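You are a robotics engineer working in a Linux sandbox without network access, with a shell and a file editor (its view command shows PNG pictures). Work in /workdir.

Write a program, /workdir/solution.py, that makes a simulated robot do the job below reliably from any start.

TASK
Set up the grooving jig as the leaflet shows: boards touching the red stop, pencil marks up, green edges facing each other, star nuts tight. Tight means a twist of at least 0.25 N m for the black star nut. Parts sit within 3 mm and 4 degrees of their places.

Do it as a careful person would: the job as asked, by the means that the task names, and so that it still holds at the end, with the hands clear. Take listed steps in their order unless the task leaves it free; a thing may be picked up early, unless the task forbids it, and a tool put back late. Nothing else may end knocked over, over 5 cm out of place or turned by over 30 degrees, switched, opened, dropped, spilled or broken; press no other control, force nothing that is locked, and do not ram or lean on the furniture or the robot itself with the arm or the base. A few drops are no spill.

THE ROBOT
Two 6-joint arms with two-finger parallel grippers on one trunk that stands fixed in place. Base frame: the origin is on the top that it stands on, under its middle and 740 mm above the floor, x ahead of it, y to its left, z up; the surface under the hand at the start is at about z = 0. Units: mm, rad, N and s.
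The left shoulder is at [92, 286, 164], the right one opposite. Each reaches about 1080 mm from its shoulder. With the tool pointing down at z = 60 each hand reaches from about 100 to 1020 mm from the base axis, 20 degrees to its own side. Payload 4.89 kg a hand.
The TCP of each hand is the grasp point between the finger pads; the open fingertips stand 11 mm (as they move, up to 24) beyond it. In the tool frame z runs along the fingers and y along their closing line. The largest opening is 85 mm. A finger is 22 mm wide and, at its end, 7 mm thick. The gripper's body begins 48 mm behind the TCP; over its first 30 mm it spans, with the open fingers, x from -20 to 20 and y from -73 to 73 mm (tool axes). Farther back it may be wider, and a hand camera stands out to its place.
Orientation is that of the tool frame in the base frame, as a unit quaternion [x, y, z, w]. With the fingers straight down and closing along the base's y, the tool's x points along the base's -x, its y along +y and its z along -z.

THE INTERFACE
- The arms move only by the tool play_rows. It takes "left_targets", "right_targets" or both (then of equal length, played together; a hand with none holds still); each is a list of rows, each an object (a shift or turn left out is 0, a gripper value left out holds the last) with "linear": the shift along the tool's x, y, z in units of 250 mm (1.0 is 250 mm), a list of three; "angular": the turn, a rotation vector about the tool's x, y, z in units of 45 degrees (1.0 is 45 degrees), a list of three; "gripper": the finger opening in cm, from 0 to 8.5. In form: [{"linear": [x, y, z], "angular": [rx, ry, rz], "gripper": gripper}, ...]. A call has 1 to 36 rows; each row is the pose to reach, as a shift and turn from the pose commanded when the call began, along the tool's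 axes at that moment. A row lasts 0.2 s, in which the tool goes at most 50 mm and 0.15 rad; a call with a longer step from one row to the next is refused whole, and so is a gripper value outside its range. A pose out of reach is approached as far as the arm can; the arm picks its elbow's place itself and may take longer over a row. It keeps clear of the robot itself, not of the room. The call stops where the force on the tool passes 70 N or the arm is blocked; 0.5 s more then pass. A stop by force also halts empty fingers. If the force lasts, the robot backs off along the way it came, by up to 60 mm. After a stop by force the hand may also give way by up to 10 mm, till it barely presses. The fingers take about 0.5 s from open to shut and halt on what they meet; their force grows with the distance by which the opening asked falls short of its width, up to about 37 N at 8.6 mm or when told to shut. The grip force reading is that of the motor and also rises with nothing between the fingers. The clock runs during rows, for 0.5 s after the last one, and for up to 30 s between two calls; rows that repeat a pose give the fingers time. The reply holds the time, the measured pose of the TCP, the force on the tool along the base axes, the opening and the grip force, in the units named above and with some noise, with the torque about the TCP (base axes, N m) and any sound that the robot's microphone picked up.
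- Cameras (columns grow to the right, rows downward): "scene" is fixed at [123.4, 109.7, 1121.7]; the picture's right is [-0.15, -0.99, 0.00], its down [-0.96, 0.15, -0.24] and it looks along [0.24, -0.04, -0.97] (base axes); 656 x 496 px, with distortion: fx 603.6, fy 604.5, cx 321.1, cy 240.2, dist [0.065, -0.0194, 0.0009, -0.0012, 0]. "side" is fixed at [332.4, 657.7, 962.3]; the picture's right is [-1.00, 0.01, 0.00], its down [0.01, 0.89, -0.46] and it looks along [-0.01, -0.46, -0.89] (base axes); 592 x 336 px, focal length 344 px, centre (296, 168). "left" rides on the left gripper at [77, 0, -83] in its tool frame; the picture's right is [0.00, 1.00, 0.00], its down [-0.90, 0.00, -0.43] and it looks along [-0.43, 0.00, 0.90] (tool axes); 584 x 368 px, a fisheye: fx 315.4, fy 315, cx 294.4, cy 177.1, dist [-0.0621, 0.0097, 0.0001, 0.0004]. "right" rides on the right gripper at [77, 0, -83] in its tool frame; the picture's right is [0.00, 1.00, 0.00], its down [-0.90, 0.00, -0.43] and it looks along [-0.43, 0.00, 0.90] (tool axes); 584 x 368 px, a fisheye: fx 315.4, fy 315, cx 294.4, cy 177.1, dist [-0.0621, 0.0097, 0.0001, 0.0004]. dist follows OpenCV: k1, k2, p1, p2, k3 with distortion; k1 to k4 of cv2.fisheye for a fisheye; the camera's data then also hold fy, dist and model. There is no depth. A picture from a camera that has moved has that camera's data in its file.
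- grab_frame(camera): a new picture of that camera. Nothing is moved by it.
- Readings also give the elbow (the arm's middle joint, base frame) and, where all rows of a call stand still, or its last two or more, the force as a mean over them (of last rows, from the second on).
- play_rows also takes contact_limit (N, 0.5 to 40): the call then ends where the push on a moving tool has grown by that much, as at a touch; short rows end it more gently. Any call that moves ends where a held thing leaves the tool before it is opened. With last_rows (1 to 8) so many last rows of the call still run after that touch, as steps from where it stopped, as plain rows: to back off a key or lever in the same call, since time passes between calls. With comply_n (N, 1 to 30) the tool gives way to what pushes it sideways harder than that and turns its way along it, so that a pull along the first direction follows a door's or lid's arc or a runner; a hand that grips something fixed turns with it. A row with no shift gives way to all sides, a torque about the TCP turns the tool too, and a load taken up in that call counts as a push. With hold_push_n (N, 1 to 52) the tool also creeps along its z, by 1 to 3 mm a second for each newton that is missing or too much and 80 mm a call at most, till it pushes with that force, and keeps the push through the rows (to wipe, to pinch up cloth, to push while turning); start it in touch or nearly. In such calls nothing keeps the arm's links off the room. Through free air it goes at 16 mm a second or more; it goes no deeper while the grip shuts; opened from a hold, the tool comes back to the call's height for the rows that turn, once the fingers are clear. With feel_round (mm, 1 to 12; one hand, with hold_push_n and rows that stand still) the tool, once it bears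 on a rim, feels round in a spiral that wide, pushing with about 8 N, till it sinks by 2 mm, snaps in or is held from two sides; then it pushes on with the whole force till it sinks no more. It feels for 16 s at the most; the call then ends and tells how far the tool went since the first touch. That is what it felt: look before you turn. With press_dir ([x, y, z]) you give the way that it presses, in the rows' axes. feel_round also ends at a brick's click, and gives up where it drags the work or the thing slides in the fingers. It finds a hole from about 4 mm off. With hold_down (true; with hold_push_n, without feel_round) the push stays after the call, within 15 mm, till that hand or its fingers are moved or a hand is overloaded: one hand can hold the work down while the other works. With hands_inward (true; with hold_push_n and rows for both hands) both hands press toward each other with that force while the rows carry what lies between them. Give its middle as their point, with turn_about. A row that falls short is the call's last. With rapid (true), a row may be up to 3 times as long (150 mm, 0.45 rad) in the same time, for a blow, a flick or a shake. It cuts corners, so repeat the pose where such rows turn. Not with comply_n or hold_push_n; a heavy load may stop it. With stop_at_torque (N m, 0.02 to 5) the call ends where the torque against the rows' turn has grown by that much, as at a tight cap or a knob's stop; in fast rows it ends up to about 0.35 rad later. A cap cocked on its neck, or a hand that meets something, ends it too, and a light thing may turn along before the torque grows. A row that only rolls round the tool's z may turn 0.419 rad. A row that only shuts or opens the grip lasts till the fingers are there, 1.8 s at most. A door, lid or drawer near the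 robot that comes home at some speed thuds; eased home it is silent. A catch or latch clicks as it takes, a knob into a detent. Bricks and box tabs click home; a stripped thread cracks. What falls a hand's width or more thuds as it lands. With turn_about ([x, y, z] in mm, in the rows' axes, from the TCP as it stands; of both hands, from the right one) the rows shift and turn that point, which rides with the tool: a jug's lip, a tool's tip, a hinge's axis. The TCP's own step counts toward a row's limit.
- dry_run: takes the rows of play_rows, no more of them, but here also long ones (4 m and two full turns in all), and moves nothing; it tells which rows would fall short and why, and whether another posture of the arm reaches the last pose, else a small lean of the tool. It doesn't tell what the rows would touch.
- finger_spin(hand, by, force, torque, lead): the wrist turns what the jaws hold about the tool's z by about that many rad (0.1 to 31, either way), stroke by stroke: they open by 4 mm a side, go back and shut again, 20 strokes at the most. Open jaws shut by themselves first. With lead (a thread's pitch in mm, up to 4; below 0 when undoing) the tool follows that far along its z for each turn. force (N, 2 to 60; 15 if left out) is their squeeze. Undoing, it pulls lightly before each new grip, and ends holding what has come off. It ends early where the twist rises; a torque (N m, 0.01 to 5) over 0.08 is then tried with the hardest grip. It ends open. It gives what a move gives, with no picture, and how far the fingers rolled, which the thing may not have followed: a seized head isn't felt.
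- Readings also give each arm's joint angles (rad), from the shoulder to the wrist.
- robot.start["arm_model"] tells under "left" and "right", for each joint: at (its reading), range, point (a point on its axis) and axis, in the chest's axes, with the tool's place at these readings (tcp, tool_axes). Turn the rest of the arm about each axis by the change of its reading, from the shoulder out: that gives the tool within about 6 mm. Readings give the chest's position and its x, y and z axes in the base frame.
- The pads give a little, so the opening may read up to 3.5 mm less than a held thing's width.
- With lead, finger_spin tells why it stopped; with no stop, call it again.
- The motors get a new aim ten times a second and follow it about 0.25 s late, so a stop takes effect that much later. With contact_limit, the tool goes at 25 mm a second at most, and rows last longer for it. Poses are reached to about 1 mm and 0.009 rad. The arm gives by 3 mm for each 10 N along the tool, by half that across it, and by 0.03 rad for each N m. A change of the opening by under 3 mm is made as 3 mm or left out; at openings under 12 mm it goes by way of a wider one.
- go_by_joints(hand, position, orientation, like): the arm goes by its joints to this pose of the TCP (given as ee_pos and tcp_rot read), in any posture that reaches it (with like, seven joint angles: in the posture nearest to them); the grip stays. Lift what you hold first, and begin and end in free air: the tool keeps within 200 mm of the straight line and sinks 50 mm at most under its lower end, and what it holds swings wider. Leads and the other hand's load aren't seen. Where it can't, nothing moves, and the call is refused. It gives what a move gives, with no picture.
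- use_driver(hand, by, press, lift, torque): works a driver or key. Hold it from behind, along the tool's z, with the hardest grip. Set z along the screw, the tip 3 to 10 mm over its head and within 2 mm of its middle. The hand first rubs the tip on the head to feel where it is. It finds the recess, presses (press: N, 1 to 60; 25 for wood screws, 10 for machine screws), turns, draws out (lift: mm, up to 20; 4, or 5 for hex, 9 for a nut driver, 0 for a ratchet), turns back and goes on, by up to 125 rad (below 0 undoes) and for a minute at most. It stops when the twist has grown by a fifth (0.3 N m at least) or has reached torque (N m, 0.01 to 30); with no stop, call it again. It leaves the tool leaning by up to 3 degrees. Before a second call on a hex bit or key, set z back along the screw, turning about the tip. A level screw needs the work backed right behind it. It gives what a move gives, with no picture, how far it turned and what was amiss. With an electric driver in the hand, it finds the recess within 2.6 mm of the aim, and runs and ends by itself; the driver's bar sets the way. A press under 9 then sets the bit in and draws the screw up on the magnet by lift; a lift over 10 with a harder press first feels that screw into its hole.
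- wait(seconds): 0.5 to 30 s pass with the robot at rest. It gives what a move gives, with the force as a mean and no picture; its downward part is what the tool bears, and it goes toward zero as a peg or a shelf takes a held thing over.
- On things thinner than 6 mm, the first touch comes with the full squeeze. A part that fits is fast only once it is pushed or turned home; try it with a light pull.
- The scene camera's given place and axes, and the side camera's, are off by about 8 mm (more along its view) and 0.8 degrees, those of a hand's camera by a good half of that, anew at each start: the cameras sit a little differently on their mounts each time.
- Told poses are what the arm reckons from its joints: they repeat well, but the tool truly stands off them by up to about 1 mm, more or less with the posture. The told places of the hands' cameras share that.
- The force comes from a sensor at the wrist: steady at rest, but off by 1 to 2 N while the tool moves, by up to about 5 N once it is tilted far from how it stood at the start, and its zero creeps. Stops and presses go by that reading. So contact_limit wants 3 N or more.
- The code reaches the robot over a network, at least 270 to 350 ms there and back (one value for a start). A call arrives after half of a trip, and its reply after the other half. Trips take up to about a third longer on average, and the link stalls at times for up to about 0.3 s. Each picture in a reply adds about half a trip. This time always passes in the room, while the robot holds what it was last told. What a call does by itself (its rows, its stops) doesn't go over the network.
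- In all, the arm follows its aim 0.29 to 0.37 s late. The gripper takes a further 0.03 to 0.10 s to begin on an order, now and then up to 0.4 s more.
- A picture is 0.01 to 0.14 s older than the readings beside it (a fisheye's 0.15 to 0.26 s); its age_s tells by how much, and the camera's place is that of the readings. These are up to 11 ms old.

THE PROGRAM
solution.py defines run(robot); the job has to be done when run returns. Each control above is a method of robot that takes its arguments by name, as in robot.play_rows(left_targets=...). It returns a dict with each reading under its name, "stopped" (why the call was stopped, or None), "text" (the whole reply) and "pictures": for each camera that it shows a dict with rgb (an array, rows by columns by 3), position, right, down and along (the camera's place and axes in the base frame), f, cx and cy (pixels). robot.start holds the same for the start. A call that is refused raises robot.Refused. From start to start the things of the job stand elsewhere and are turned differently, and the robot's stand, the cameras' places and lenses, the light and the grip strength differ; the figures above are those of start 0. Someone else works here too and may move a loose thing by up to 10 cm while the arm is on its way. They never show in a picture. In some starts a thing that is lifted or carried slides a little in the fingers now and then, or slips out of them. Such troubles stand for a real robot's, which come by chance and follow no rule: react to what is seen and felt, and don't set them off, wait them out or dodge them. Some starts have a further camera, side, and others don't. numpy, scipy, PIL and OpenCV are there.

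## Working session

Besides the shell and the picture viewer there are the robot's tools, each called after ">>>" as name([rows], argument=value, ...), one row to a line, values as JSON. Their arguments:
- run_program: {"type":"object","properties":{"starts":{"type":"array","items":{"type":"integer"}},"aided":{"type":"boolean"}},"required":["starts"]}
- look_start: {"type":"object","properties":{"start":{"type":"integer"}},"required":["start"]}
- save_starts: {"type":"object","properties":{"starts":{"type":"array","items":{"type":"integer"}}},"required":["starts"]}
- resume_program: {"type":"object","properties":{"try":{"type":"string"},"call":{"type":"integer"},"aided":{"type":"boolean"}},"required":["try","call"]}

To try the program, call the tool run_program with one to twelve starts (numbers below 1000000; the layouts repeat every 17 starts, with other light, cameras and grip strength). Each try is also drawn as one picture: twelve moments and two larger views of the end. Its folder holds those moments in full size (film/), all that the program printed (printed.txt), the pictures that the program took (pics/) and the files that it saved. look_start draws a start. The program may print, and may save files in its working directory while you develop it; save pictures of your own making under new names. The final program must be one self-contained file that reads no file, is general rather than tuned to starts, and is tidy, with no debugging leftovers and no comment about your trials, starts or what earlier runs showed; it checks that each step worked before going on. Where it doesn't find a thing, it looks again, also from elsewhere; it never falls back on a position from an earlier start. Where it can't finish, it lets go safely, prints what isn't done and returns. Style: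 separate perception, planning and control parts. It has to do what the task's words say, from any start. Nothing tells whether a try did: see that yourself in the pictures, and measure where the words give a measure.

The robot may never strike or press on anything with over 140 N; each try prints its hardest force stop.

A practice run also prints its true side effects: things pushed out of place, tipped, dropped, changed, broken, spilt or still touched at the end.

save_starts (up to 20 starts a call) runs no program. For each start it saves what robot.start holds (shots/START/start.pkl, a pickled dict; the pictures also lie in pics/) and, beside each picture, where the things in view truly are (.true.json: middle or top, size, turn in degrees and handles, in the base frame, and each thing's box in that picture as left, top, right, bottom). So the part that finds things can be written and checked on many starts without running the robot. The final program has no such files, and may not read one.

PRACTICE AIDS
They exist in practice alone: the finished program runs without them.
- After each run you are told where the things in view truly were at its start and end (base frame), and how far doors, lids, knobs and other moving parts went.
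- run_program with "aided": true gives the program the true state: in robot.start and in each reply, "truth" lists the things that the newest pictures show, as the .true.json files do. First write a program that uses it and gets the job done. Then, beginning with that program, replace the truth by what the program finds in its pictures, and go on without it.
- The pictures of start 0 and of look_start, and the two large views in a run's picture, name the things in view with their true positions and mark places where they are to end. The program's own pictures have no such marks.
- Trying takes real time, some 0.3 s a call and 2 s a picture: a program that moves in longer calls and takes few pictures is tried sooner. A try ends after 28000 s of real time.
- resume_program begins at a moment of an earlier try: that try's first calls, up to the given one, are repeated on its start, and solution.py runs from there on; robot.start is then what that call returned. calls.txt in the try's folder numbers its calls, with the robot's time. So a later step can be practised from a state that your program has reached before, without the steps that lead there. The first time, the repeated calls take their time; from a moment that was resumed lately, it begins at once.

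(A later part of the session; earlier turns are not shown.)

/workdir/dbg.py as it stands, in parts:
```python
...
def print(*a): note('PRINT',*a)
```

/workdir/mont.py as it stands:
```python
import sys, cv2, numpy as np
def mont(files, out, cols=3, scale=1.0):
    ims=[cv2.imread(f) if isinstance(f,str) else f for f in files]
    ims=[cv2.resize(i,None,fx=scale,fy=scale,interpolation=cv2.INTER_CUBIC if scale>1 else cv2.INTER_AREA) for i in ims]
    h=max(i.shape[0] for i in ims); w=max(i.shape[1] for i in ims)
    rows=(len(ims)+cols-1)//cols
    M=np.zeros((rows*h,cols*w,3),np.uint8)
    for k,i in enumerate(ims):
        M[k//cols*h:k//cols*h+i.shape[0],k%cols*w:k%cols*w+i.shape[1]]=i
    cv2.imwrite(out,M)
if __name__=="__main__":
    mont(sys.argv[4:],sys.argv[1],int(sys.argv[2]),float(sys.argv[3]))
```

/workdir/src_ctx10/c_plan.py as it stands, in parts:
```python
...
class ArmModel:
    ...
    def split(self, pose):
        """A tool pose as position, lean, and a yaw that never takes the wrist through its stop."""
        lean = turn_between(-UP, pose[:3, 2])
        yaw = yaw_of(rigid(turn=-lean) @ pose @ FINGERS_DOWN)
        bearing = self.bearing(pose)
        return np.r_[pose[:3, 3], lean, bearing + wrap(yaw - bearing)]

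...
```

>>> run_program(starts=[152,153,154,155,156,157,167])

```text
start 152: the program ran to its end; ended at 1602 s after 518 calls; force stops 0; side effects: none; picture: runs/032_start152/film.png
truly, at the start (base frame, mm): penciled maple board middle [288.0, 234.0, 8.0], turned -4.0 degrees; walnut fence strip middle [327.0, 415.0, 8.0], turned -167.0 degrees; green-edged guide rail middle [262.0, -318.0, 6.0], turned 84.0 degrees; penciled maple board middle [394.0, 323.0, 8.0], turned -1.0 degrees; walnut fence strip middle [268.0, -244.0, 8.0], turned -2.0 degrees; green-edged guide rail middle [502.0, -486.0, 6.0], turned 30.0 degrees; wide washer middle [498.0, 36.0, 18.0], turned -91.0 degrees; wide washer middle [497.0, -8.0, 18.0], turned -91.0 degrees; wide washer middle [496.0, -52.0, 18.0], turned -91.0 degrees; wide washer middle [495.0, -96.0, 18.0], turned -91.0 degrees; black star nut middle [455.0, 123.0, 13.0], turned -60.0 degrees; black star nut middle [502.0, 226.0, 13.0], turned -137.0 degrees; black star nut middle [178.0, -352.0, 13.0], turned 32.0 degrees; black star nut middle [516.0, -205.0, 22.0], turned -66.0 degrees; grooving jig leaflet middle [665.0, -46.0, 133.0], turned -92.0 degrees; hardware board middle [496.0, -30.0, 9.0], turned -91.0 degrees
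truly, at the end (base frame, mm): penciled maple board middle [304.0, -20.0, 26.0], turned -90.0 degrees; walnut fence strip middle [402.0, -20.0, 26.0], turned -90.0 degrees; green-edged guide rail middle [330.0, -83.0, 40.0], turned -90.0 degrees; penciled maple board middle [356.0, -20.0, 26.0], turned -90.0 degrees; walnut fence strip middle [259.0, -20.0, 26.0], turned -90.0 degrees; green-edged guide rail middle [330.0, 43.0, 40.0], turned 90.0 degrees; wide washer middle [259.0, 43.0, 47.0], turned -67.0 degrees; wide washer middle [401.0, 42.0, 47.0], turned -158.0 degrees; wide washer middle [401.0, -82.0, 47.0], turned -177.0 degrees; wide washer middle [259.0, -83.0, 47.0], turned -160.0 degrees; black star nut middle [259.0, 42.0, 60.0], turned -124.0 degrees; black star nut middle [259.0, -83.0, 60.0], turned 144.0 degrees; black star nut middle [401.0, -83.0, 60.0], turned 56.0 degrees; black star nut middle [401.0, 42.0, 60.0], turned -154.0 degrees
The jig is set up.

start 153: the program ran to its end; ended at 1808 s after 551 calls; force stops 0; side effects: none; picture: runs/032_start153/film.png
truly, at the start (base frame, mm): penciled maple board middle [348.0, 324.0, 8.0], turned 0.0 degrees; walnut fence strip middle [348.0, 533.0, 8.0], turned -5.0 degrees; green-edged guide rail middle [292.0, -215.0, 6.0], turned 85.0 degrees; penciled maple board middle [363.0, 416.0, 8.0], turned -2.0 degrees; walnut fence strip middle [297.0, -145.0, 8.0], turned 2.0 degrees; green-edged guide rail middle [268.0, -301.0, 6.0], turned -84.0 degrees; wide washer middle [495.0, 146.0, 18.0], turned -90.0 degrees; wide washer middle [495.0, 102.0, 18.0], turned -90.0 degrees; wide washer middle [495.0, 58.0, 18.0], turned -90.0 degrees; wide washer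 middle [495.0, 14.0, 18.0], turned -90.0 degrees; black star nut middle [495.0, 258.0, 22.0], turned -90.0 degrees; black star nut middle [544.0, 157.0, 13.0], turned -175.0 degrees; black star nut middle [226.0, -359.0, 13.0], turned 172.0 degrees; black star nut middle [462.0, -241.0, 13.0], turned 145.0 degrees; grooving jig leaflet middle [679.0, 80.0, 133.0], turned -90.0 degrees; hardware board middle [495.0, 80.0, 9.0], turned -90.0 degrees
truly, at the end (base frame, mm): penciled maple board middle [304.0, 80.0, 26.0], turned -90.0 degrees; walnut fence strip middle [402.0, 80.0, 26.0], turned -90.0 degrees; green-edged guide rail middle [330.0, 142.0, 40.0], turned 90.0 degrees; penciled maple board middle [356.0, 80.0, 26.0], turned -90.0 degrees; walnut fence strip middle [259.0, 80.0, 26.0], turned 90.0 degrees; green-edged guide rail middle [330.0, 17.0, 40.0], turned -90.0 degrees; wide washer middle [259.0, 142.0, 47.0], turned -23.0 degrees; wide washer middle [401.0, 143.0, 47.0], turned -82.0 degrees; wide washer middle [402.0, 17.0, 47.0], turned 3.0 degrees; wide washer middle [259.0, 18.0, 47.0], turned -83.0 degrees; black star nut middle [259.0, 143.0, 60.0], turned 116.0 degrees; black star nut middle [401.0, 142.0, 60.0], turned 88.0 degrees; black star nut middle [259.0, 17.0, 60.0], turned 22.0 degrees; black star nut middle [401.0, 18.0, 60.0], turned -8.0 degrees
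board 2: stopped in row 7 (left hand): the held thing left the tool; the commanded pose is now the measured one
The jig is set up.

start 154: the program ran to its end; ended at 1969 s after 609 calls; force stops 0; side effects: none; picture: runs/032_start154/film.png
truly, at the start (base frame, mm): penciled maple board middle [358.0, 136.0, 8.0], turned -5.0 degrees; walnut fence strip middle [269.0, 339.0, 8.0], turned -3.0 degrees; green-edged guide rail middle [391.0, -412.0, 6.0], turned -85.0 degrees; penciled maple board middle [371.0, 223.0, 8.0], turned 0.0 degrees; walnut fence strip middle [284.0, -341.0, 8.0], turned 0.0 degrees; green-edged guide rail middle [186.0, -538.0, 6.0], turned 101.0 degrees; wide washer middle [504.0, -59.0, 18.0], turned -86.0 degrees; wide washer middle [507.0, -103.0, 18.0], turned -86.0 degrees; wide washer middle [510.0, -147.0, 18.0], turned -86.0 degrees; wide washer middle [513.0, -191.0, 18.0], turned -86.0 degrees; black star nut middle [554.0, 44.0, 19.0], turned 87.0 degrees; black star nut middle [456.0, -99.0, 15.0], turned 34.0 degrees; black star nut middle [525.0, -406.0, 13.0], turned -177.0 degrees; black star nut middle [239.0, -408.0, 13.0], turned 90.0 degrees; grooving jig leaflet middle [672.0, -117.0, 133.0], turned -91.0 degrees; hardware board middle [508.0, -125.0, 9.0], turned -86.0 degrees
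truly, at the end (base frame, mm): penciled maple board middle [304.0, -120.0, 26.0], turned -90.0 degrees; walnut fence strip middle [402.0, -120.0, 26.0], turned -90.0 degrees; green-edged guide rail middle [329.0, -57.0, 40.0], turned 90.0 degrees; penciled maple board middle [356.0, -120.0, 26.0], turned -90.0 degrees; walnut fence strip middle [259.0, -120.0, 26.0], turned -90.0 degrees; green-edged guide rail middle [330.0, -182.0, 40.0], turned -90.0 degrees; wide washer middle [259.0, -58.0, 47.0], turned -66.0 degrees; wide washer middle [401.0, -57.0, 47.0], turned -81.0 degrees; wide washer middle [259.0, -182.0, 47.0], turned -68.0 degrees; wide washer middle [401.0, -183.0, 47.0], turned -139.0 degrees; black star nut middle [401.0, -183.0, 60.0], turned 178.0 degrees; black star nut middle [401.0, -58.0, 60.0], turned -118.0 degrees; black star nut middle [259.0, -58.0, 60.0], turned 49.0 degrees; black star nut middle [259.0, -183.0, 60.0], turned -71.0 degrees; pointed walnut brace middle [283.0, 760.0, 15.0], turned 0.0 degrees; short lattice bar middle [335.0, 805.0, 15.0], turned 0.0 degrees
washer 4: the fingers did not get hold of the washer
washer 4: stopped in row 2 (right hand): the held thing left the tool; the commanded pose is now the measured one
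The jig is set up.

start 155: the program ran to its end; ended at 1590 s after 485 calls; force stops 0; side effects: none; picture: runs/032_start155/film.png
truly, at the start (base frame, mm): penciled maple board middle [375.0, 235.0, 8.0], turned 0.0 degrees; walnut fence strip middle [292.0, 477.0, 8.0], turned 42.0 degrees; green-edged guide rail middle [366.0, -343.0, 6.0], turned 99.0 degrees; penciled maple board middle [455.0, 321.0, 8.0], turned -7.0 degrees; walnut fence strip middle [330.0, -258.0, 8.0], turned 1.0 degrees; green-edged guide rail middle [327.0, -486.0, 6.0], turned -125.0 degrees; wide washer middle [495.0, 46.0, 18.0], turned -90.0 degrees; wide washer middle [495.0, 2.0, 18.0], turned -90.0 degrees; wide washer middle [495.0, -42.0, 18.0], turned -90.0 degrees; wide washer middle [495.0, -86.0, 18.0], turned -90.0 degrees; black star nut middle [507.0, 172.0, 22.0], turned 169.0 degrees; black star nut middle [495.0, 94.0, 22.0], turned -90.0 degrees; black star nut middle [561.0, -284.0, 13.0], turned 69.0 degrees; black star nut middle [453.0, -192.0, 15.0], turned 169.0 degrees; grooving jig leaflet middle [671.0, 12.0, 133.0], turned -92.0 degrees; hardware board middle [495.0, -20.0, 9.0], turned -90.0 degrees
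truly, at the end (base frame, mm): penciled maple board middle [304.0, -20.0, 26.0], turned -90.0 degrees; walnut fence strip middle [401.0, -20.0, 26.0], turned 90.0 degrees; green-edged guide rail middle [331.0, 42.0, 40.0], turned 90.0 degrees; penciled maple board middle [356.0, -20.0, 26.0], turned -90.0 degrees; walnut fence strip middle [258.0, -20.0, 26.0], turned 90.0 degrees; green-edged guide rail middle [330.0, -83.0, 40.0], turned -90.0 degrees; wide washer middle [401.0, -83.0, 47.0], turned 12.0 degrees; wide washer middle [258.0, 43.0, 47.0], turned -23.0 degrees; wide washer middle [401.0, 42.0, 47.0], turned 7.0 degrees; wide washer middle [259.0, -83.0, 47.0], turned -68.0 degrees; black star nut middle [259.0, 42.0, 60.0], turned 92.0 degrees; black star nut middle [401.0, -83.0, 60.0], turned -68.0 degrees; black star nut middle [259.0, -83.0, 60.0], turned 3.0 degrees; black star nut middle [401.0, 42.0, 60.0], turned 31.0 degrees; pointed walnut brace middle [283.0, 827.0, 15.0], turned 0.0 degrees; pointed walnut brace middle [387.0, 827.0, 15.0], turned 0.0 degrees
The jig is set up.

start 156: the program ran to its end; ended at 1632 s after 486 calls; force stops 0; side effects: none; picture: runs/032_start156/film.png
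truly, at the start (base frame, mm): penciled maple board middle [300.0, 336.0, 8.0], turned -2.0 degrees; walnut fence strip middle [307.0, 573.0, 8.0], turned -125.0 degrees; green-edged guide rail middle [325.0, -220.0, 6.0], turned 90.0 degrees; penciled maple board middle [375.0, 419.0, 8.0], turned 0.0 degrees; walnut fence strip middle [327.0, -161.0, 8.0], turned -1.0 degrees; green-edged guide rail middle [113.0, -235.0, 6.0], turned 34.0 degrees; wide washer middle [503.0, 136.0, 18.0], turned -88.0 degrees; wide washer middle [504.0, 92.0, 18.0], turned -88.0 degrees; wide washer middle [506.0, 48.0, 18.0], turned -88.0 degrees; wide washer middle [507.0, 4.0, 18.0], turned -88.0 degrees; black star nut middle [476.0, 253.0, 22.0], turned 14.0 degrees; black star nut middle [457.0, -40.0, 13.0], turned 136.0 degrees; black star nut middle [388.0, -282.0, 13.0], turned -173.0 degrees; black star nut middle [515.0, -212.0, 13.0], turned -166.0 degrees; grooving jig leaflet middle [670.0, 120.0, 133.0], turned -92.0 degrees; hardware board middle [505.0, 70.0, 9.0], turned -88.0 degrees
truly, at the end (base frame, mm): penciled maple board middle [304.0, 80.0, 26.0], turned -90.0 degrees; walnut fence strip middle [400.0, 79.0, 26.0], turned -90.0 degrees; green-edged guide rail middle [330.0, 142.0, 40.0], turned 90.0 degrees; penciled maple board middle [356.0, 80.0, 26.0], turned -90.0 degrees; walnut fence strip middle [259.0, 80.0, 26.0], turned -90.0 degrees; green-edged guide rail middle [330.0, 17.0, 40.0], turned -90.0 degrees; wide washer middle [259.0, 142.0, 47.0], turned -157.0 degrees; wide washer middle [401.0, 143.0, 47.0], turned -158.0 degrees; wide washer middle [401.0, 17.0, 47.0], turned 13.0 degrees; wide washer middle [259.0, 18.0, 47.0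], turned -23.0 degrees; black star nut middle [259.0, 142.0, 60.0], turned -124.0 degrees; black star nut middle [401.0, 142.0, 60.0], turned 67.0 degrees; black star nut middle [259.0, 17.0, 60.0], turned 25.0 degrees; black star nut middle [401.0, 17.0, 60.0], turned -20.0 degrees; pointed walnut brace middle [283.0, 927.0, 15.0], turned 0.0 degrees; pointed walnut brace middle [387.0, 927.0, 15.0], turned 0.0 degrees
The jig is set up.

start 157: the program ran to its end; ended at 1608 s after 468 calls; force stops 0; side effects: none; picture: runs/032_start157/film.png
truly, at the start (base frame, mm): penciled maple board middle [262.0, 113.0, 8.0], turned 9.0 degrees; walnut fence strip middle [379.0, 354.0, 8.0], turned 1.0 degrees; green-edged guide rail middle [309.0, -453.0, 6.0], turned -74.0 degrees; penciled maple board middle [329.0, 218.0, 8.0], turned -4.0 degrees; walnut fence strip middle [352.0, -359.0, 8.0], turned -8.0 degrees; green-edged guide rail middle [308.0, -576.0, 6.0], turned 109.0 degrees; wide washer middle [524.0, -84.0, 18.0], turned -90.0 degrees; wide washer middle [524.0, -128.0, 18.0], turned -90.0 degrees; wide washer middle [525.0, -172.0, 18.0], turned -90.0 degrees; wide washer middle [525.0, -216.0, 18.0], turned -90.0 degrees; black star nut middle [542.0, 90.0, 13.0], turned -6.0 degrees; black star nut middle [527.0, -276.0, 22.0], turned -8.0 degrees; black star nut middle [468.0, 95.0, 13.0], turned -108.0 degrees; black star nut middle [526.0, -411.0, 13.0], turned -15.0 degrees; grooving jig leaflet middle [681.0, -100.0, 133.0], turned -90.0 degrees; hardware board middle [525.0, -150.0, 9.0], turned -90.0 degrees
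truly, at the end (base frame, mm): penciled maple board middle [303.0, -120.0, 26.0], turned -90.0 degrees; walnut fence strip middle [402.0, -120.0, 26.0], turned 90.0 degrees; green-edged guide rail middle [330.0, -57.0, 40.0], turned 90.0 degrees; penciled maple board middle [355.0, -120.0, 26.0], turned -90.0 degrees; walnut fence strip middle [258.0, -120.0, 26.0], turned -90.0 degrees; green-edged guide rail middle [331.0, -183.0, 40.0], turned -90.0 degrees; wide washer middle [259.0, -58.0, 47.0], turned -178.0 degrees; wide washer middle [401.0, -57.0, 47.0], turned -112.0 degrees; wide washer middle [259.0, -182.0, 47.0], turned -84.0 degrees; wide washer middle [401.0, -182.0, 47.0], turned -70.0 degrees; black star nut middle [401.0, -183.0, 60.0], turned -130.0 degrees; black star nut middle [259.0, -58.0, 60.0], turned -61.0 degrees; black star nut middle [401.0, -58.0, 60.0], turned 52.0 degrees; black star nut middle [259.0, -183.0, 60.0], turned -163.0 degrees; pointed walnut brace middle [283.0, 760.0, 15.0], turned 0.0 degrees; short lattice bar middle [335.0, 805.0, 15.0], turned 0.0 degrees
fence strip 1: the fingers met something
The jig is set up.

start 167: the program ran to its end; ended at 1724 s after 538 calls; force stops 0; side effects: none; picture: runs/032_start167/film.png
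truly, at the start (base frame, mm): penciled maple board middle [299.0, 386.0, 8.0], turned -1.0 degrees; walnut fence strip middle [330.0, 602.0, 8.0], turned -41.0 degrees; green-edged guide rail middle [378.0, -199.0, 6.0], turned 94.0 degrees; penciled maple board middle [325.0, 469.0, 8.0], turned 0.0 degrees; walnut fence strip middle [280.0, -106.0, 8.0], turned 3.0 degrees; green-edged guide rail middle [99.0, -266.0, 6.0], turned 27.0 degrees; wide washer middle [444.0, 199.0, 18.0], turned -90.0 degrees; wide washer middle [444.0, 155.0, 18.0], turned -90.0 degrees; wide washer middle [444.0, 111.0, 18.0], turned -90.0 degrees; wide washer middle [444.0, 67.0, 18.0], turned -90.0 degrees; black star nut middle [499.0, 176.0, 13.0], turned 91.0 degrees; black star nut middle [444.0, 247.0, 22.0], turned -90.0 degrees; black star nut middle [519.0, -152.0, 13.0], turned 154.0 degrees; black star nut middle [362.0, -288.0, 13.0], turned 149.0 degrees; grooving jig leaflet middle [629.0, 130.0, 133.0], turned -90.0 degrees; hardware board middle [444.0, 133.0, 9.0], turned -90.0 degrees
truly, at the end (base frame, mm): penciled maple board middle [306.0, 130.0, 26.0], turned -90.0 degrees; walnut fence strip middle [351.0, 130.0, 26.0], turned -90.0 degrees; green-edged guide rail middle [280.0, 192.0, 40.0], turned 90.0 degrees; penciled maple board middle [254.0, 130.0, 26.0], turned -90.0 degrees; walnut fence strip middle [209.0, 130.0, 26.0], turned 90.0 degrees; green-edged guide rail middle [280.0, 67.0, 40.0], turned -90.0 degrees; wide washer middle [351.0, 67.0, 47.0], turned -168.0 degrees; wide washer middle [209.0, 192.0, 47.0], turned -67.0 degrees; wide washer middle [351.0, 192.0, 47.0], turned -67.0 degrees; black star nut middle [209.0, 192.0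, 60.0], turned -5.0 degrees; black star nut middle [351.0, 192.0, 60.0], turned 20.0 degrees; black star nut middle [209.0, 67.0, 60.0], turned -36.0 degrees; black star nut middle [351.0, 67.0, 60.0], turned -7.0 degrees
board 2: the board is not where it was
The jig is set up.
```

```bash
cd /workdir; ls runs/032_start157/film; python3 - <<'EOF'
import glob,os,sys
sys.path.insert(0,'/workdir')
from mont import mont
fs=[]
for s in (152,153,154,155,156,157,167):
    p=sorted(glob.glob(f'/workdir/runs/032_start{s}/pics/*_left.png')+glob.glob(f'/workdir/runs/032_start{s}/pics/*_right.png'),key=lambda f:int(os.path.basename(f).split('_')[0]))
    fs.append(p[-1])
mont(fs,'/workdir/v/a.png',3,0.85)
EOF
```

```text
00_0s.png
01_41s.png
02_75s.png
03_150s.png
04_221s.png
05_339s.png
06_419s.png
07_608s.png
08_885s.png
09_1224s.png
10_1384s.png
11_1608s.png
```

View /workdir/v/a.png

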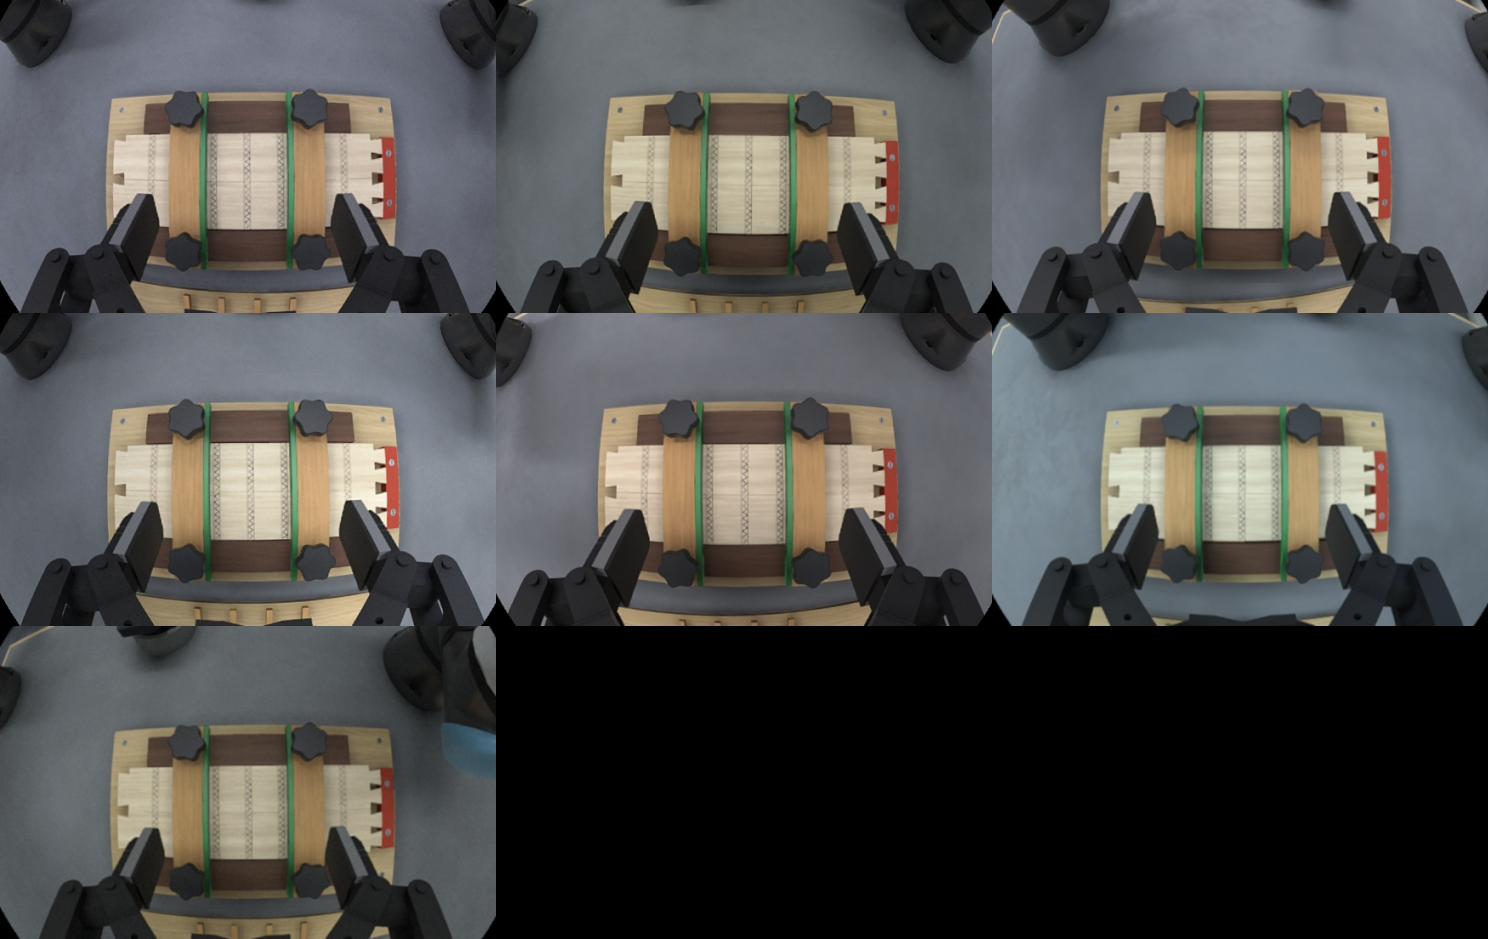

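>>> run_program(starts=[158,159,160,161,162,163,168])

```text
start 158: the program ran to its end; ended at 1587 s after 474 calls; force stops 0; side effects: none; picture: runs/033_start158/film.png
truly, at the start (base frame, mm): penciled maple board middle [280.0, 132.0, 8.0], turned -5.0 degrees; walnut fence strip middle [416.0, 362.0, 8.0], turned 0.0 degrees; green-edged guide rail middle [351.0, -429.0, 6.0], turned 92.0 degrees; penciled maple board middle [400.0, 216.0, 8.0], turned 0.0 degrees; walnut fence strip middle [335.0, -356.0, 8.0], turned 1.0 degrees; green-edged guide rail middle [340.0, -493.0, 6.0], turned 90.0 degrees; wide washer middle [495.0, -54.0, 18.0], turned -90.0 degrees; wide washer middle [495.0, -98.0, 18.0], turned -90.0 degrees; wide washer middle [495.0, -142.0, 18.0], turned -90.0 degrees; wide washer middle [495.0, -186.0, 18.0], turned -90.0 degrees; black star nut middle [510.0, 58.0, 22.0], turned 1.0 degrees; black star nut middle [542.0, -105.0, 13.0], turned 171.0 degrees; black star nut middle [519.0, -421.0, 13.0], turned 63.0 degrees; black star nut middle [202.0, -440.0, 13.0], turned 89.0 degrees; grooving jig leaflet middle [679.0, -120.0, 133.0], turned -90.0 degrees; hardware board middle [495.0, -120.0, 9.0], turned -90.0 degrees
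truly, at the end (base frame, mm): penciled maple board middle [304.0, -120.0, 26.0], turned -90.0 degrees; walnut fence strip middle [400.0, -120.0, 26.0], turned -90.0 degrees; green-edged guide rail middle [330.0, -57.0, 40.0], turned 90.0 degrees; penciled maple board middle [356.0, -120.0, 26.0], turned -90.0 degrees; walnut fence strip middle [259.0, -120.0, 26.0], turned 90.0 degrees; green-edged guide rail middle [330.0, -182.0, 40.0], turned -90.0 degrees; wide washer middle [259.0, -58.0, 47.0], turned -166.0 degrees; wide washer middle [401.0, -57.0, 47.0], turned -116.0 degrees; wide washer middle [402.0, -182.0, 47.0], turned -96.0 degrees; wide washer middle [259.0, -182.0, 47.0], turned -83.0 degrees; black star nut middle [259.0, -58.0, 60.0], turned -91.0 degrees; black star nut middle [401.0, -58.0, 60.0], turned 59.0 degrees; black star nut middle [259.0, -183.0, 60.0], turned -3.0 degrees; black star nut middle [401.0, -183.0, 60.0], turned -69.0 degrees; pointed walnut brace middle [387.0, 760.0, 15.0], turned 0.0 degrees; short lattice bar middle [335.0, 835.0, 15.0], turned 0.0 degrees
The jig is set up.

start 159: the program ran to its end; ended at 1560 s after 463 calls; force stops 0; side effects: none; picture: runs/033_start159/film.png
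truly, at the start (base frame, mm): penciled maple board middle [375.0, 135.0, 8.0], turned 0.0 degrees; walnut fence strip middle [403.0, 376.0, 8.0], turned 16.0 degrees; green-edged guide rail middle [308.0, -416.0, 6.0], turned 89.0 degrees; penciled maple board middle [370.0, 222.0, 8.0], turned 7.0 degrees; walnut fence strip middle [322.0, -349.0, 8.0], turned 1.0 degrees; green-edged guide rail middle [243.0, -557.0, 6.0], turned -155.0 degrees; wide washer middle [495.0, -54.0, 18.0], turned -90.0 degrees; wide washer middle [495.0, -98.0, 18.0], turned -90.0 degrees; wide washer middle [495.0, -142.0, 18.0], turned -90.0 degrees; wide washer middle [495.0, -186.0, 18.0], turned -90.0 degrees; black star nut middle [495.0, 58.0, 22.0], turned -90.0 degrees; black star nut middle [460.0, -1.0, 13.0], turned -24.0 degrees; black star nut middle [548.0, -166.0, 13.0], turned -174.0 degrees; black star nut middle [448.0, -76.0, 15.0], turned 7.0 degrees; grooving jig leaflet middle [679.0, -120.0, 133.0], turned -90.0 degrees; hardware board middle [495.0, -120.0, 9.0], turned -90.0 degrees
truly, at the end (base frame, mm): penciled maple board middle [304.0, -120.0, 26.0], turned -90.0 degrees; walnut fence strip middle [402.0, -120.0, 26.0], turned 90.0 degrees; green-edged guide rail middle [330.0, -58.0, 40.0], turned 90.0 degrees; penciled maple board middle [356.0, -120.0, 26.0], turned -90.0 degrees; walnut fence strip middle [259.0, -120.0, 26.0], turned 90.0 degrees; green-edged guide rail middle [330.0, -183.0, 40.0], turned -90.0 degrees; wide washer middle [259.0, -57.0, 47.0], turned -22.0 degrees; wide washer middle [401.0, -58.0, 47.0], turned -166.0 degrees; wide washer middle [401.0, -183.0, 47.0], turned -85.0 degrees; wide washer middle [258.0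, -183.0, 47.0], turned -81.0 degrees; black star nut middle [401.0, -183.0, 60.0], turned 83.0 degrees; black star nut middle [401.0, -58.0, 60.0], turned 86.0 degrees; black star nut middle [259.0, -183.0, 60.0], turned 27.0 degrees; black star nut middle [259.0, -58.0, 60.0], turned -151.0 degrees; short lattice bar middle [335.0, 805.0, 15.0], turned 0.0 degrees; lattice parts board middle [335.0, 805.0, 10.0], turned -90.0 degrees
The jig is set up.

start 160: the program ran to its end; ended at 1689 s after 505 calls; force stops 0; side effects: none; picture: runs/033_start160/film.png
truly, at the start (base frame, mm): penciled maple board middle [370.0, 143.0, 8.0], turned 0.0 degrees; walnut fence strip middle [316.0, 362.0, 8.0], turned 158.0 degrees; green-edged guide rail middle [328.0, -415.0, 6.0], turned 86.0 degrees; penciled maple board middle [373.0, 222.0, 8.0], turned 1.0 degrees; walnut fence strip middle [333.0, -350.0, 8.0], turned 3.0 degrees; green-edged guide rail middle [452.0, -551.0, 6.0], turned 67.0 degrees; wide washer middle [520.0, -67.0, 18.0], turned -88.0 degrees; wide washer middle [522.0, -111.0, 18.0], turned -88.0 degrees; wide washer middle [524.0, -155.0, 18.0], turned -88.0 degrees; wide washer middle [525.0, -199.0, 18.0], turned -88.0 degrees; black star nut middle [532.0, 55.0, 22.0], turned -55.0 degrees; black star nut middle [457.0, 65.0, 15.0], turned -68.0 degrees; black star nut middle [457.0, -276.0, 15.0], turned 58.0 degrees; black star nut middle [450.0, -135.0, 15.0], turned -175.0 degrees; grooving jig leaflet middle [679.0, -120.0, 133.0], turned -90.0 degrees; hardware board middle [523.0, -133.0, 9.0], turned -88.0 degrees
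truly, at the end (base frame, mm): penciled maple board middle [304.0, -120.0, 26.0], turned -90.0 degrees; walnut fence strip middle [401.0, -120.0, 26.0], turned 90.0 degrees; green-edged guide rail middle [330.0, -58.0, 40.0], turned 90.0 degrees; penciled maple board middle [356.0, -120.0, 26.0], turned -90.0 degrees; walnut fence strip middle [259.0, -120.0, 26.0], turned 90.0 degrees; green-edged guide rail middle [330.0, -183.0, 40.0], turned -90.0 degrees; wide washer middle [259.0, -58.0, 47.0], turned -114.0 degrees; wide washer middle [402.0, -58.0, 47.0], turned -22.0 degrees; wide washer middle [401.0, -182.0, 47.0], turned -156.0 degrees; black star nut middle [259.0, -57.0, 60.0], turned 176.0 degrees; black star nut middle [401.0, -183.0, 60.0], turned -156.0 degrees; black star nut middle [259.0, -182.0, 60.0], turned -120.0 degrees; black star nut middle [401.0, -57.0, 60.0], turned 121.0 degrees; lattice parts board middle [335.0, 805.0, 10.0], turned -90.0 degrees; long lattice bar middle [335.0, 925.0, 15.0], turned 0.0 degrees
board 2: the board is not where it was
The jig is set up.

start 161: the program ran to its end; ended at 1879 s after 615 calls; force stops 0; side effects: none; picture: runs/033_start161/film.png
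truly, at the start (base frame, mm): penciled maple board middle [272.0, 179.0, 8.0], turned 4.0 degrees; walnut fence strip middle [374.0, 404.0, 8.0], turned -26.0 degrees; green-edged guide rail middle [266.0, -370.0, 6.0], turned 88.0 degrees; penciled maple board middle [311.0, 261.0, 8.0], turned 1.0 degrees; walnut fence strip middle [134.0, -286.0, 8.0], turned 170.0 degrees; green-edged guide rail middle [281.0, -439.0, 6.0], turned 85.0 degrees; wide washer middle [434.0, -17.0, 18.0], turned -90.0 degrees; wide washer middle [434.0, -61.0, 18.0], turned -90.0 degrees; wide washer middle [435.0, -105.0, 18.0], turned -90.0 degrees; wide washer middle [435.0, -149.0, 18.0], turned -90.0 degrees; black star nut middle [404.0, 94.0, 21.0], turned 30.0 degrees; black star nut middle [369.0, -280.0, 15.0], turned -15.0 degrees; black star nut middle [474.0, -223.0, 15.0], turned 126.0 degrees; black star nut middle [427.0, -361.0, 13.0], turned -41.0 degrees; grooving jig leaflet middle [627.0, -136.0, 133.0], turned -89.0 degrees; hardware board middle [434.0, -83.0, 9.0], turned -90.0 degrees
truly, at the end (base frame, mm): penciled maple board middle [306.0, -70.0, 26.0], turned -90.0 degrees; walnut fence strip middle [209.0, -70.0, 26.0], turned -90.0 degrees; green-edged guide rail middle [279.0, -8.0, 40.0], turned 90.0 degrees; penciled maple board middle [254.0, -70.0, 26.0], turned -90.0 degrees; walnut fence strip middle [351.0, -69.0, 26.0], turned 90.0 degrees; green-edged guide rail middle [281.0, -132.0, 40.0], turned -90.0 degrees; wide washer middle [209.0, -8.0, 47.0], turned -5.0 degrees; wide washer middle [351.0, -7.0, 47.0], turned 12.0 degrees; wide washer middle [351.0, -133.0, 47.0], turned -21.0 degrees; wide washer middle [209.0, -132.0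, 47.0], turned 180.0 degrees; black star nut middle [209.0, -8.0, 60.0], turned -154.0 degrees; black star nut middle [351.0, -8.0, 60.0], turned 149.0 degrees; black star nut middle [351.0, -133.0, 60.0], turned 58.0 degrees; black star nut middle [209.0, -133.0, 60.0], turned 146.0 degrees; pointed walnut brace middle [233.0, 810.0, 15.0], turned 0.0 degrees; short lattice bar middle [285.0, 855.0, 15.0], turned 0.0 degrees
board 2: the board is not where it was
board 2: the board is not where it was
fence strip 2: the board is not where it was
The jig is set up.

start 162: the program ran to its end; ended at 1919 s after 599 calls; force stops 0; side effects: none; picture: runs/033_start162/film.png
truly, at the start (base frame, mm): penciled maple board middle [260.0, 242.0, 8.0], turned -1.0 degrees; walnut fence strip middle [286.0, 492.0, 8.0], turned 5.0 degrees; green-edged guide rail middle [250.0, -351.0, 6.0], turned 95.0 degrees; penciled maple board middle [309.0, 358.0, 8.0], turned -1.0 degrees; walnut fence strip middle [158.0, -237.0, 8.0], turned -10.0 degrees; green-edged guide rail middle [321.0, -438.0, 6.0], turned 82.0 degrees; wide washer middle [395.0, 46.0, 18.0], turned -90.0 degrees; wide washer middle [395.0, 2.0, 18.0], turned -90.0 degrees; wide washer middle [395.0, -42.0, 18.0], turned -90.0 degrees; wide washer middle [395.0, -86.0, 18.0], turned -90.0 degrees; black star nut middle [358.0, 172.0, 13.0], turned 13.0 degrees; black star nut middle [395.0, 94.0, 22.0], turned -90.0 degrees; black star nut middle [400.0, -308.0, 13.0], turned -10.0 degrees; black star nut middle [432.0, -140.0, 15.0], turned 57.0 degrees; grooving jig leaflet middle [570.0, -33.0, 133.0], turned -92.0 degrees; hardware board middle [395.0, -20.0, 9.0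], turned -90.0 degrees
truly, at the end (base frame, mm): penciled maple board middle [203.0, -20.0, 26.0], turned -90.0 degrees; walnut fence strip middle [158.0, -20.0, 26.0], turned 90.0 degrees; green-edged guide rail middle [231.0, -83.0, 40.0], turned -90.0 degrees; penciled maple board middle [256.0, -20.0, 26.0], turned -90.0 degrees; walnut fence strip middle [301.0, -20.0, 26.0], turned -90.0 degrees; green-edged guide rail middle [230.0, 42.0, 40.0], turned 90.0 degrees; wide washer middle [302.0, -82.0, 47.0], turned -112.0 degrees; wide washer middle [159.0, 43.0, 47.0], turned -100.0 degrees; wide washer middle [158.0, -82.0, 47.0], turned -151.0 degrees; black star nut middle [159.0, 43.0, 60.0], turned 170.0 degrees; black star nut middle [301.0, 43.0, 60.0], turned 15.0 degrees; black star nut middle [159.0, -83.0, 60.0], turned -152.0 degrees; black star nut middle [301.0, -82.0, 60.0], turned -68.0 degrees; pointed walnut brace middle [287.0, 827.0, 15.0], turned 0.0 degrees; pointed walnut brace middle [287.0, 860.0, 15.0], turned 0.0 degrees; short lattice bar middle [235.0, 905.0, 15.0], turned 0.0 degrees
guide rail 2: stopped in row 5 (right hand): the held thing left the tool; the commanded pose is now the measured one
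The jig is set up.

start 163: the program ran to its end; ended at 1660 s after 508 calls; force stops 0; side effects: none; picture: runs/033_start163/film.png
truly, at the start (base frame, mm): penciled maple board middle [414.0, 225.0, 8.0], turned 1.0 degrees; walnut fence strip middle [343.0, 499.0, 8.0], turned 82.0 degrees; green-edged guide rail middle [325.0, -320.0, 6.0], turned 90.0 degrees; penciled maple board middle [369.0, 309.0, 8.0], turned 0.0 degrees; walnut fence strip middle [320.0, -256.0, 8.0], turned 2.0 degrees; green-edged guide rail middle [278.0, -447.0, 6.0], turned -89.0 degrees; wide washer middle [507.0, -22.0, 18.0], turned -86.0 degrees; wide washer middle [510.0, -66.0, 18.0], turned -86.0 degrees; wide washer middle [513.0, -110.0, 18.0], turned -86.0 degrees; wide washer middle [516.0, -154.0, 18.0], turned -86.0 degrees; black star nut middle [523.0, 86.0, 22.0], turned -7.0 degrees; black star nut middle [504.0, 26.0, 22.0], turned -86.0 degrees; black star nut middle [532.0, -335.0, 13.0], turned 85.0 degrees; black star nut middle [191.0, -370.0, 13.0], turned -153.0 degrees; grooving jig leaflet middle [669.0, -48.0, 133.0], turned -89.0 degrees; hardware board middle [512.0, -88.0, 9.0], turned -86.0 degrees
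truly, at the end (base frame, mm): penciled maple board middle [304.0, -20.0, 26.0], turned -90.0 degrees; walnut fence strip middle [401.0, -20.0, 26.0], turned 90.0 degrees; green-edged guide rail middle [330.0, 42.0, 40.0], turned 91.0 degrees; penciled maple board middle [356.0, -20.0, 26.0], turned -90.0 degrees; walnut fence strip middle [259.0, -20.0, 26.0], turned 90.0 degrees; green-edged guide rail middle [331.0, -82.0, 40.0], turned -90.0 degrees; wide washer middle [402.0, -82.0, 47.0], turned -158.0 degrees; wide washer middle [258.0, 42.0, 47.0], turned -158.0 degrees; wide washer middle [259.0, -83.0, 47.0], turned -171.0 degrees; black star nut middle [259.0, 43.0, 60.0], turned -99.0 degrees; black star nut middle [401.0, 43.0, 60.0], turned -34.0 degrees; black star nut middle [259.0, -82.0, 60.0], turned -33.0 degrees; black star nut middle [401.0, -82.0, 60.0], turned 88.0 degrees; pointed walnut brace middle [387.0, 827.0, 15.0], turned 0.0 degrees; pointed walnut brace middle [387.0, 860.0, 15.0], turned 0.0 degrees; lattice parts board middle [335.0, 905.0, 10.0], turned -90.0 degrees
The jig is set up.

start 168: the program ran to its end; ended at 1760 s after 533 calls; force stops 0; side effects: none; picture: runs/033_start168/film.png
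truly, at the start (base frame, mm): penciled maple board middle [316.0, 192.0, 8.0], turned -3.0 degrees; walnut fence strip middle [259.0, 428.0, 8.0], turned -69.0 degrees; green-edged guide rail middle [243.0, -396.0, 6.0], turned 80.0 degrees; penciled maple board middle [325.0, 269.0, 8.0], turned 0.0 degrees; walnut fence strip middle [167.0, -305.0, 8.0], turned -6.0 degrees; green-edged guide rail middle [220.0, -498.0, 6.0], turned 75.0 degrees; wide washer middle [445.0, -4.0, 18.0], turned -90.0 degrees; wide washer middle [445.0, -48.0, 18.0], turned -90.0 degrees; wide washer middle [445.0, -92.0, 18.0], turned -90.0 degrees; wide washer middle [445.0, -136.0, 18.0], turned -90.0 degrees; black star nut middle [402.0, 113.0, 15.0], turned -84.0 degrees; black star nut middle [493.0, 102.0, 13.0], turned -3.0 degrees; black star nut middle [358.0, -305.0, 13.0], turned -128.0 degrees; black star nut middle [463.0, -313.0, 13.0], turned -118.0 degrees; grooving jig leaflet middle [629.0, -70.0, 133.0], turned -90.0 degrees; hardware board middle [445.0, -70.0, 9.0], turned -90.0 degrees
truly, at the end (base frame, mm): penciled maple board middle [254.0, -70.0, 26.0], turned -90.0 degrees; walnut fence strip middle [351.0, -70.0, 26.0], turned 90.0 degrees; green-edged guide rail middle [280.0, -8.0, 40.0], turned 90.0 degrees; penciled maple board middle [306.0, -70.0, 26.0], turned -90.0 degrees; walnut fence strip middle [208.0, -70.0, 26.0], turned 90.0 degrees; green-edged guide rail middle [281.0, -133.0, 40.0], turned -90.0 degrees; wide washer middle [208.0, -7.0, 47.0], turned 159.0 degrees; wide washer middle [351.0, -8.0, 47.0], turned -69.0 degrees; wide washer middle [351.0, -132.0, 47.0], turned -175.0 degrees; wide washer middle [209.0, -132.0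, 47.0], turned -14.0 degrees; black star nut middle [209.0, -8.0, 60.0], turned -156.0 degrees; black star nut middle [351.0, -8.0, 60.0], turned -102.0 degrees; black star nut middle [209.0, -133.0, 60.0], turned 24.0 degrees; black star nut middle [351.0, -133.0, 60.0], turned 49.0 degrees; pointed walnut brace middle [337.0, 777.0, 15.0], turned 0.0 degrees; pointed walnut brace middle [233.0, 777.0, 15.0], turned 0.0 degrees
star nut 3: the star nut is not where it was
The jig is set up.
```

```bash
cd /workdir; python3 - <<'EOF'
import glob,os,sys
sys.path.insert(0,'/workdir')
from mont import mont
fs=[]
def pics(s): return sorted(glob.glob(f'/workdir/runs/033_start{s}/pics/*_left.png')+glob.glob(f'/workdir/runs/033_start{s}/pics/*_right.png'),key=lambda f:int(os.path.basename(f).split('_')[0]))
for s in (158,159,160,161,162,163,168): fs.append(pics(s)[-1])
mont(fs,'/workdir/v/a.png',4,0.65)
p=pics(161); print([os.path.basename(f)[:5] for f in p[18:100]])
EOF
```

```text
['053_l', '056_l', '058_l', '060_l', '065_l', '068_l', '070_l', '077_l', '080_l', '082_l', '085_l', '087_l', '089_l', '092_l', '094_l', '098_l', '100_l', '103_l', '105_l', '107_l', '109_l', '113_r', '115_r', '117_r', '120_r', '122_r', '124_r', '126_r', '130_r', '132_r', '134_r', '136_r', '139_r', '141_r', '144_l', '146_l', '149_l', '152_l', '154_l', '156_l', '158_l', '163_l', '165_l', '167_l', '169_l', '171_l', '178_l', '180_l', '182_l', '189_l', '195_l', '203_r', '210_r', '212_r', '219_r', '222_l', '224_l', '226_l', '228_l', '232_l', '235_l', '237_l', '239_l', '241_l', '248_l', '250_l', '252_l', '255_l', '257_l', '259_l', '261_l', '264_r', '266_r', '269_r', '271_r', '273_r', '275_r', '277_r', '279_r', '281_r', '283_r', '288_r']
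```

View /workdir/v/a.png

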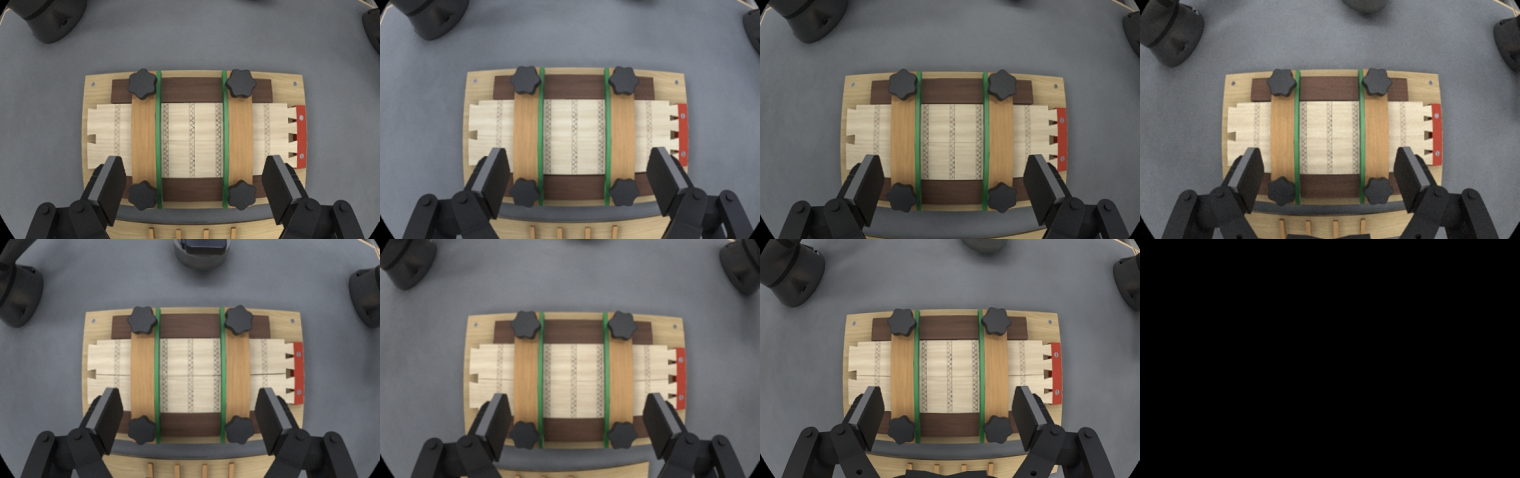

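```bash
cd /workdir/runs/033_start161/pics && python3 ../../../mont.py ../../../v/a.png 4 0.65 077_left.png 080_left.png 082_left.png 085_left.png 087_left.png 098_left.png 100_left.png 103_left.png 105_left.png 107_left.png 109_left.png 120_right.png 122_right.png 139_right.png 141_right.png 248_left.png 250_left.png 252_left.png 255_left.png 257_left.png
```

```text
(no output)
```

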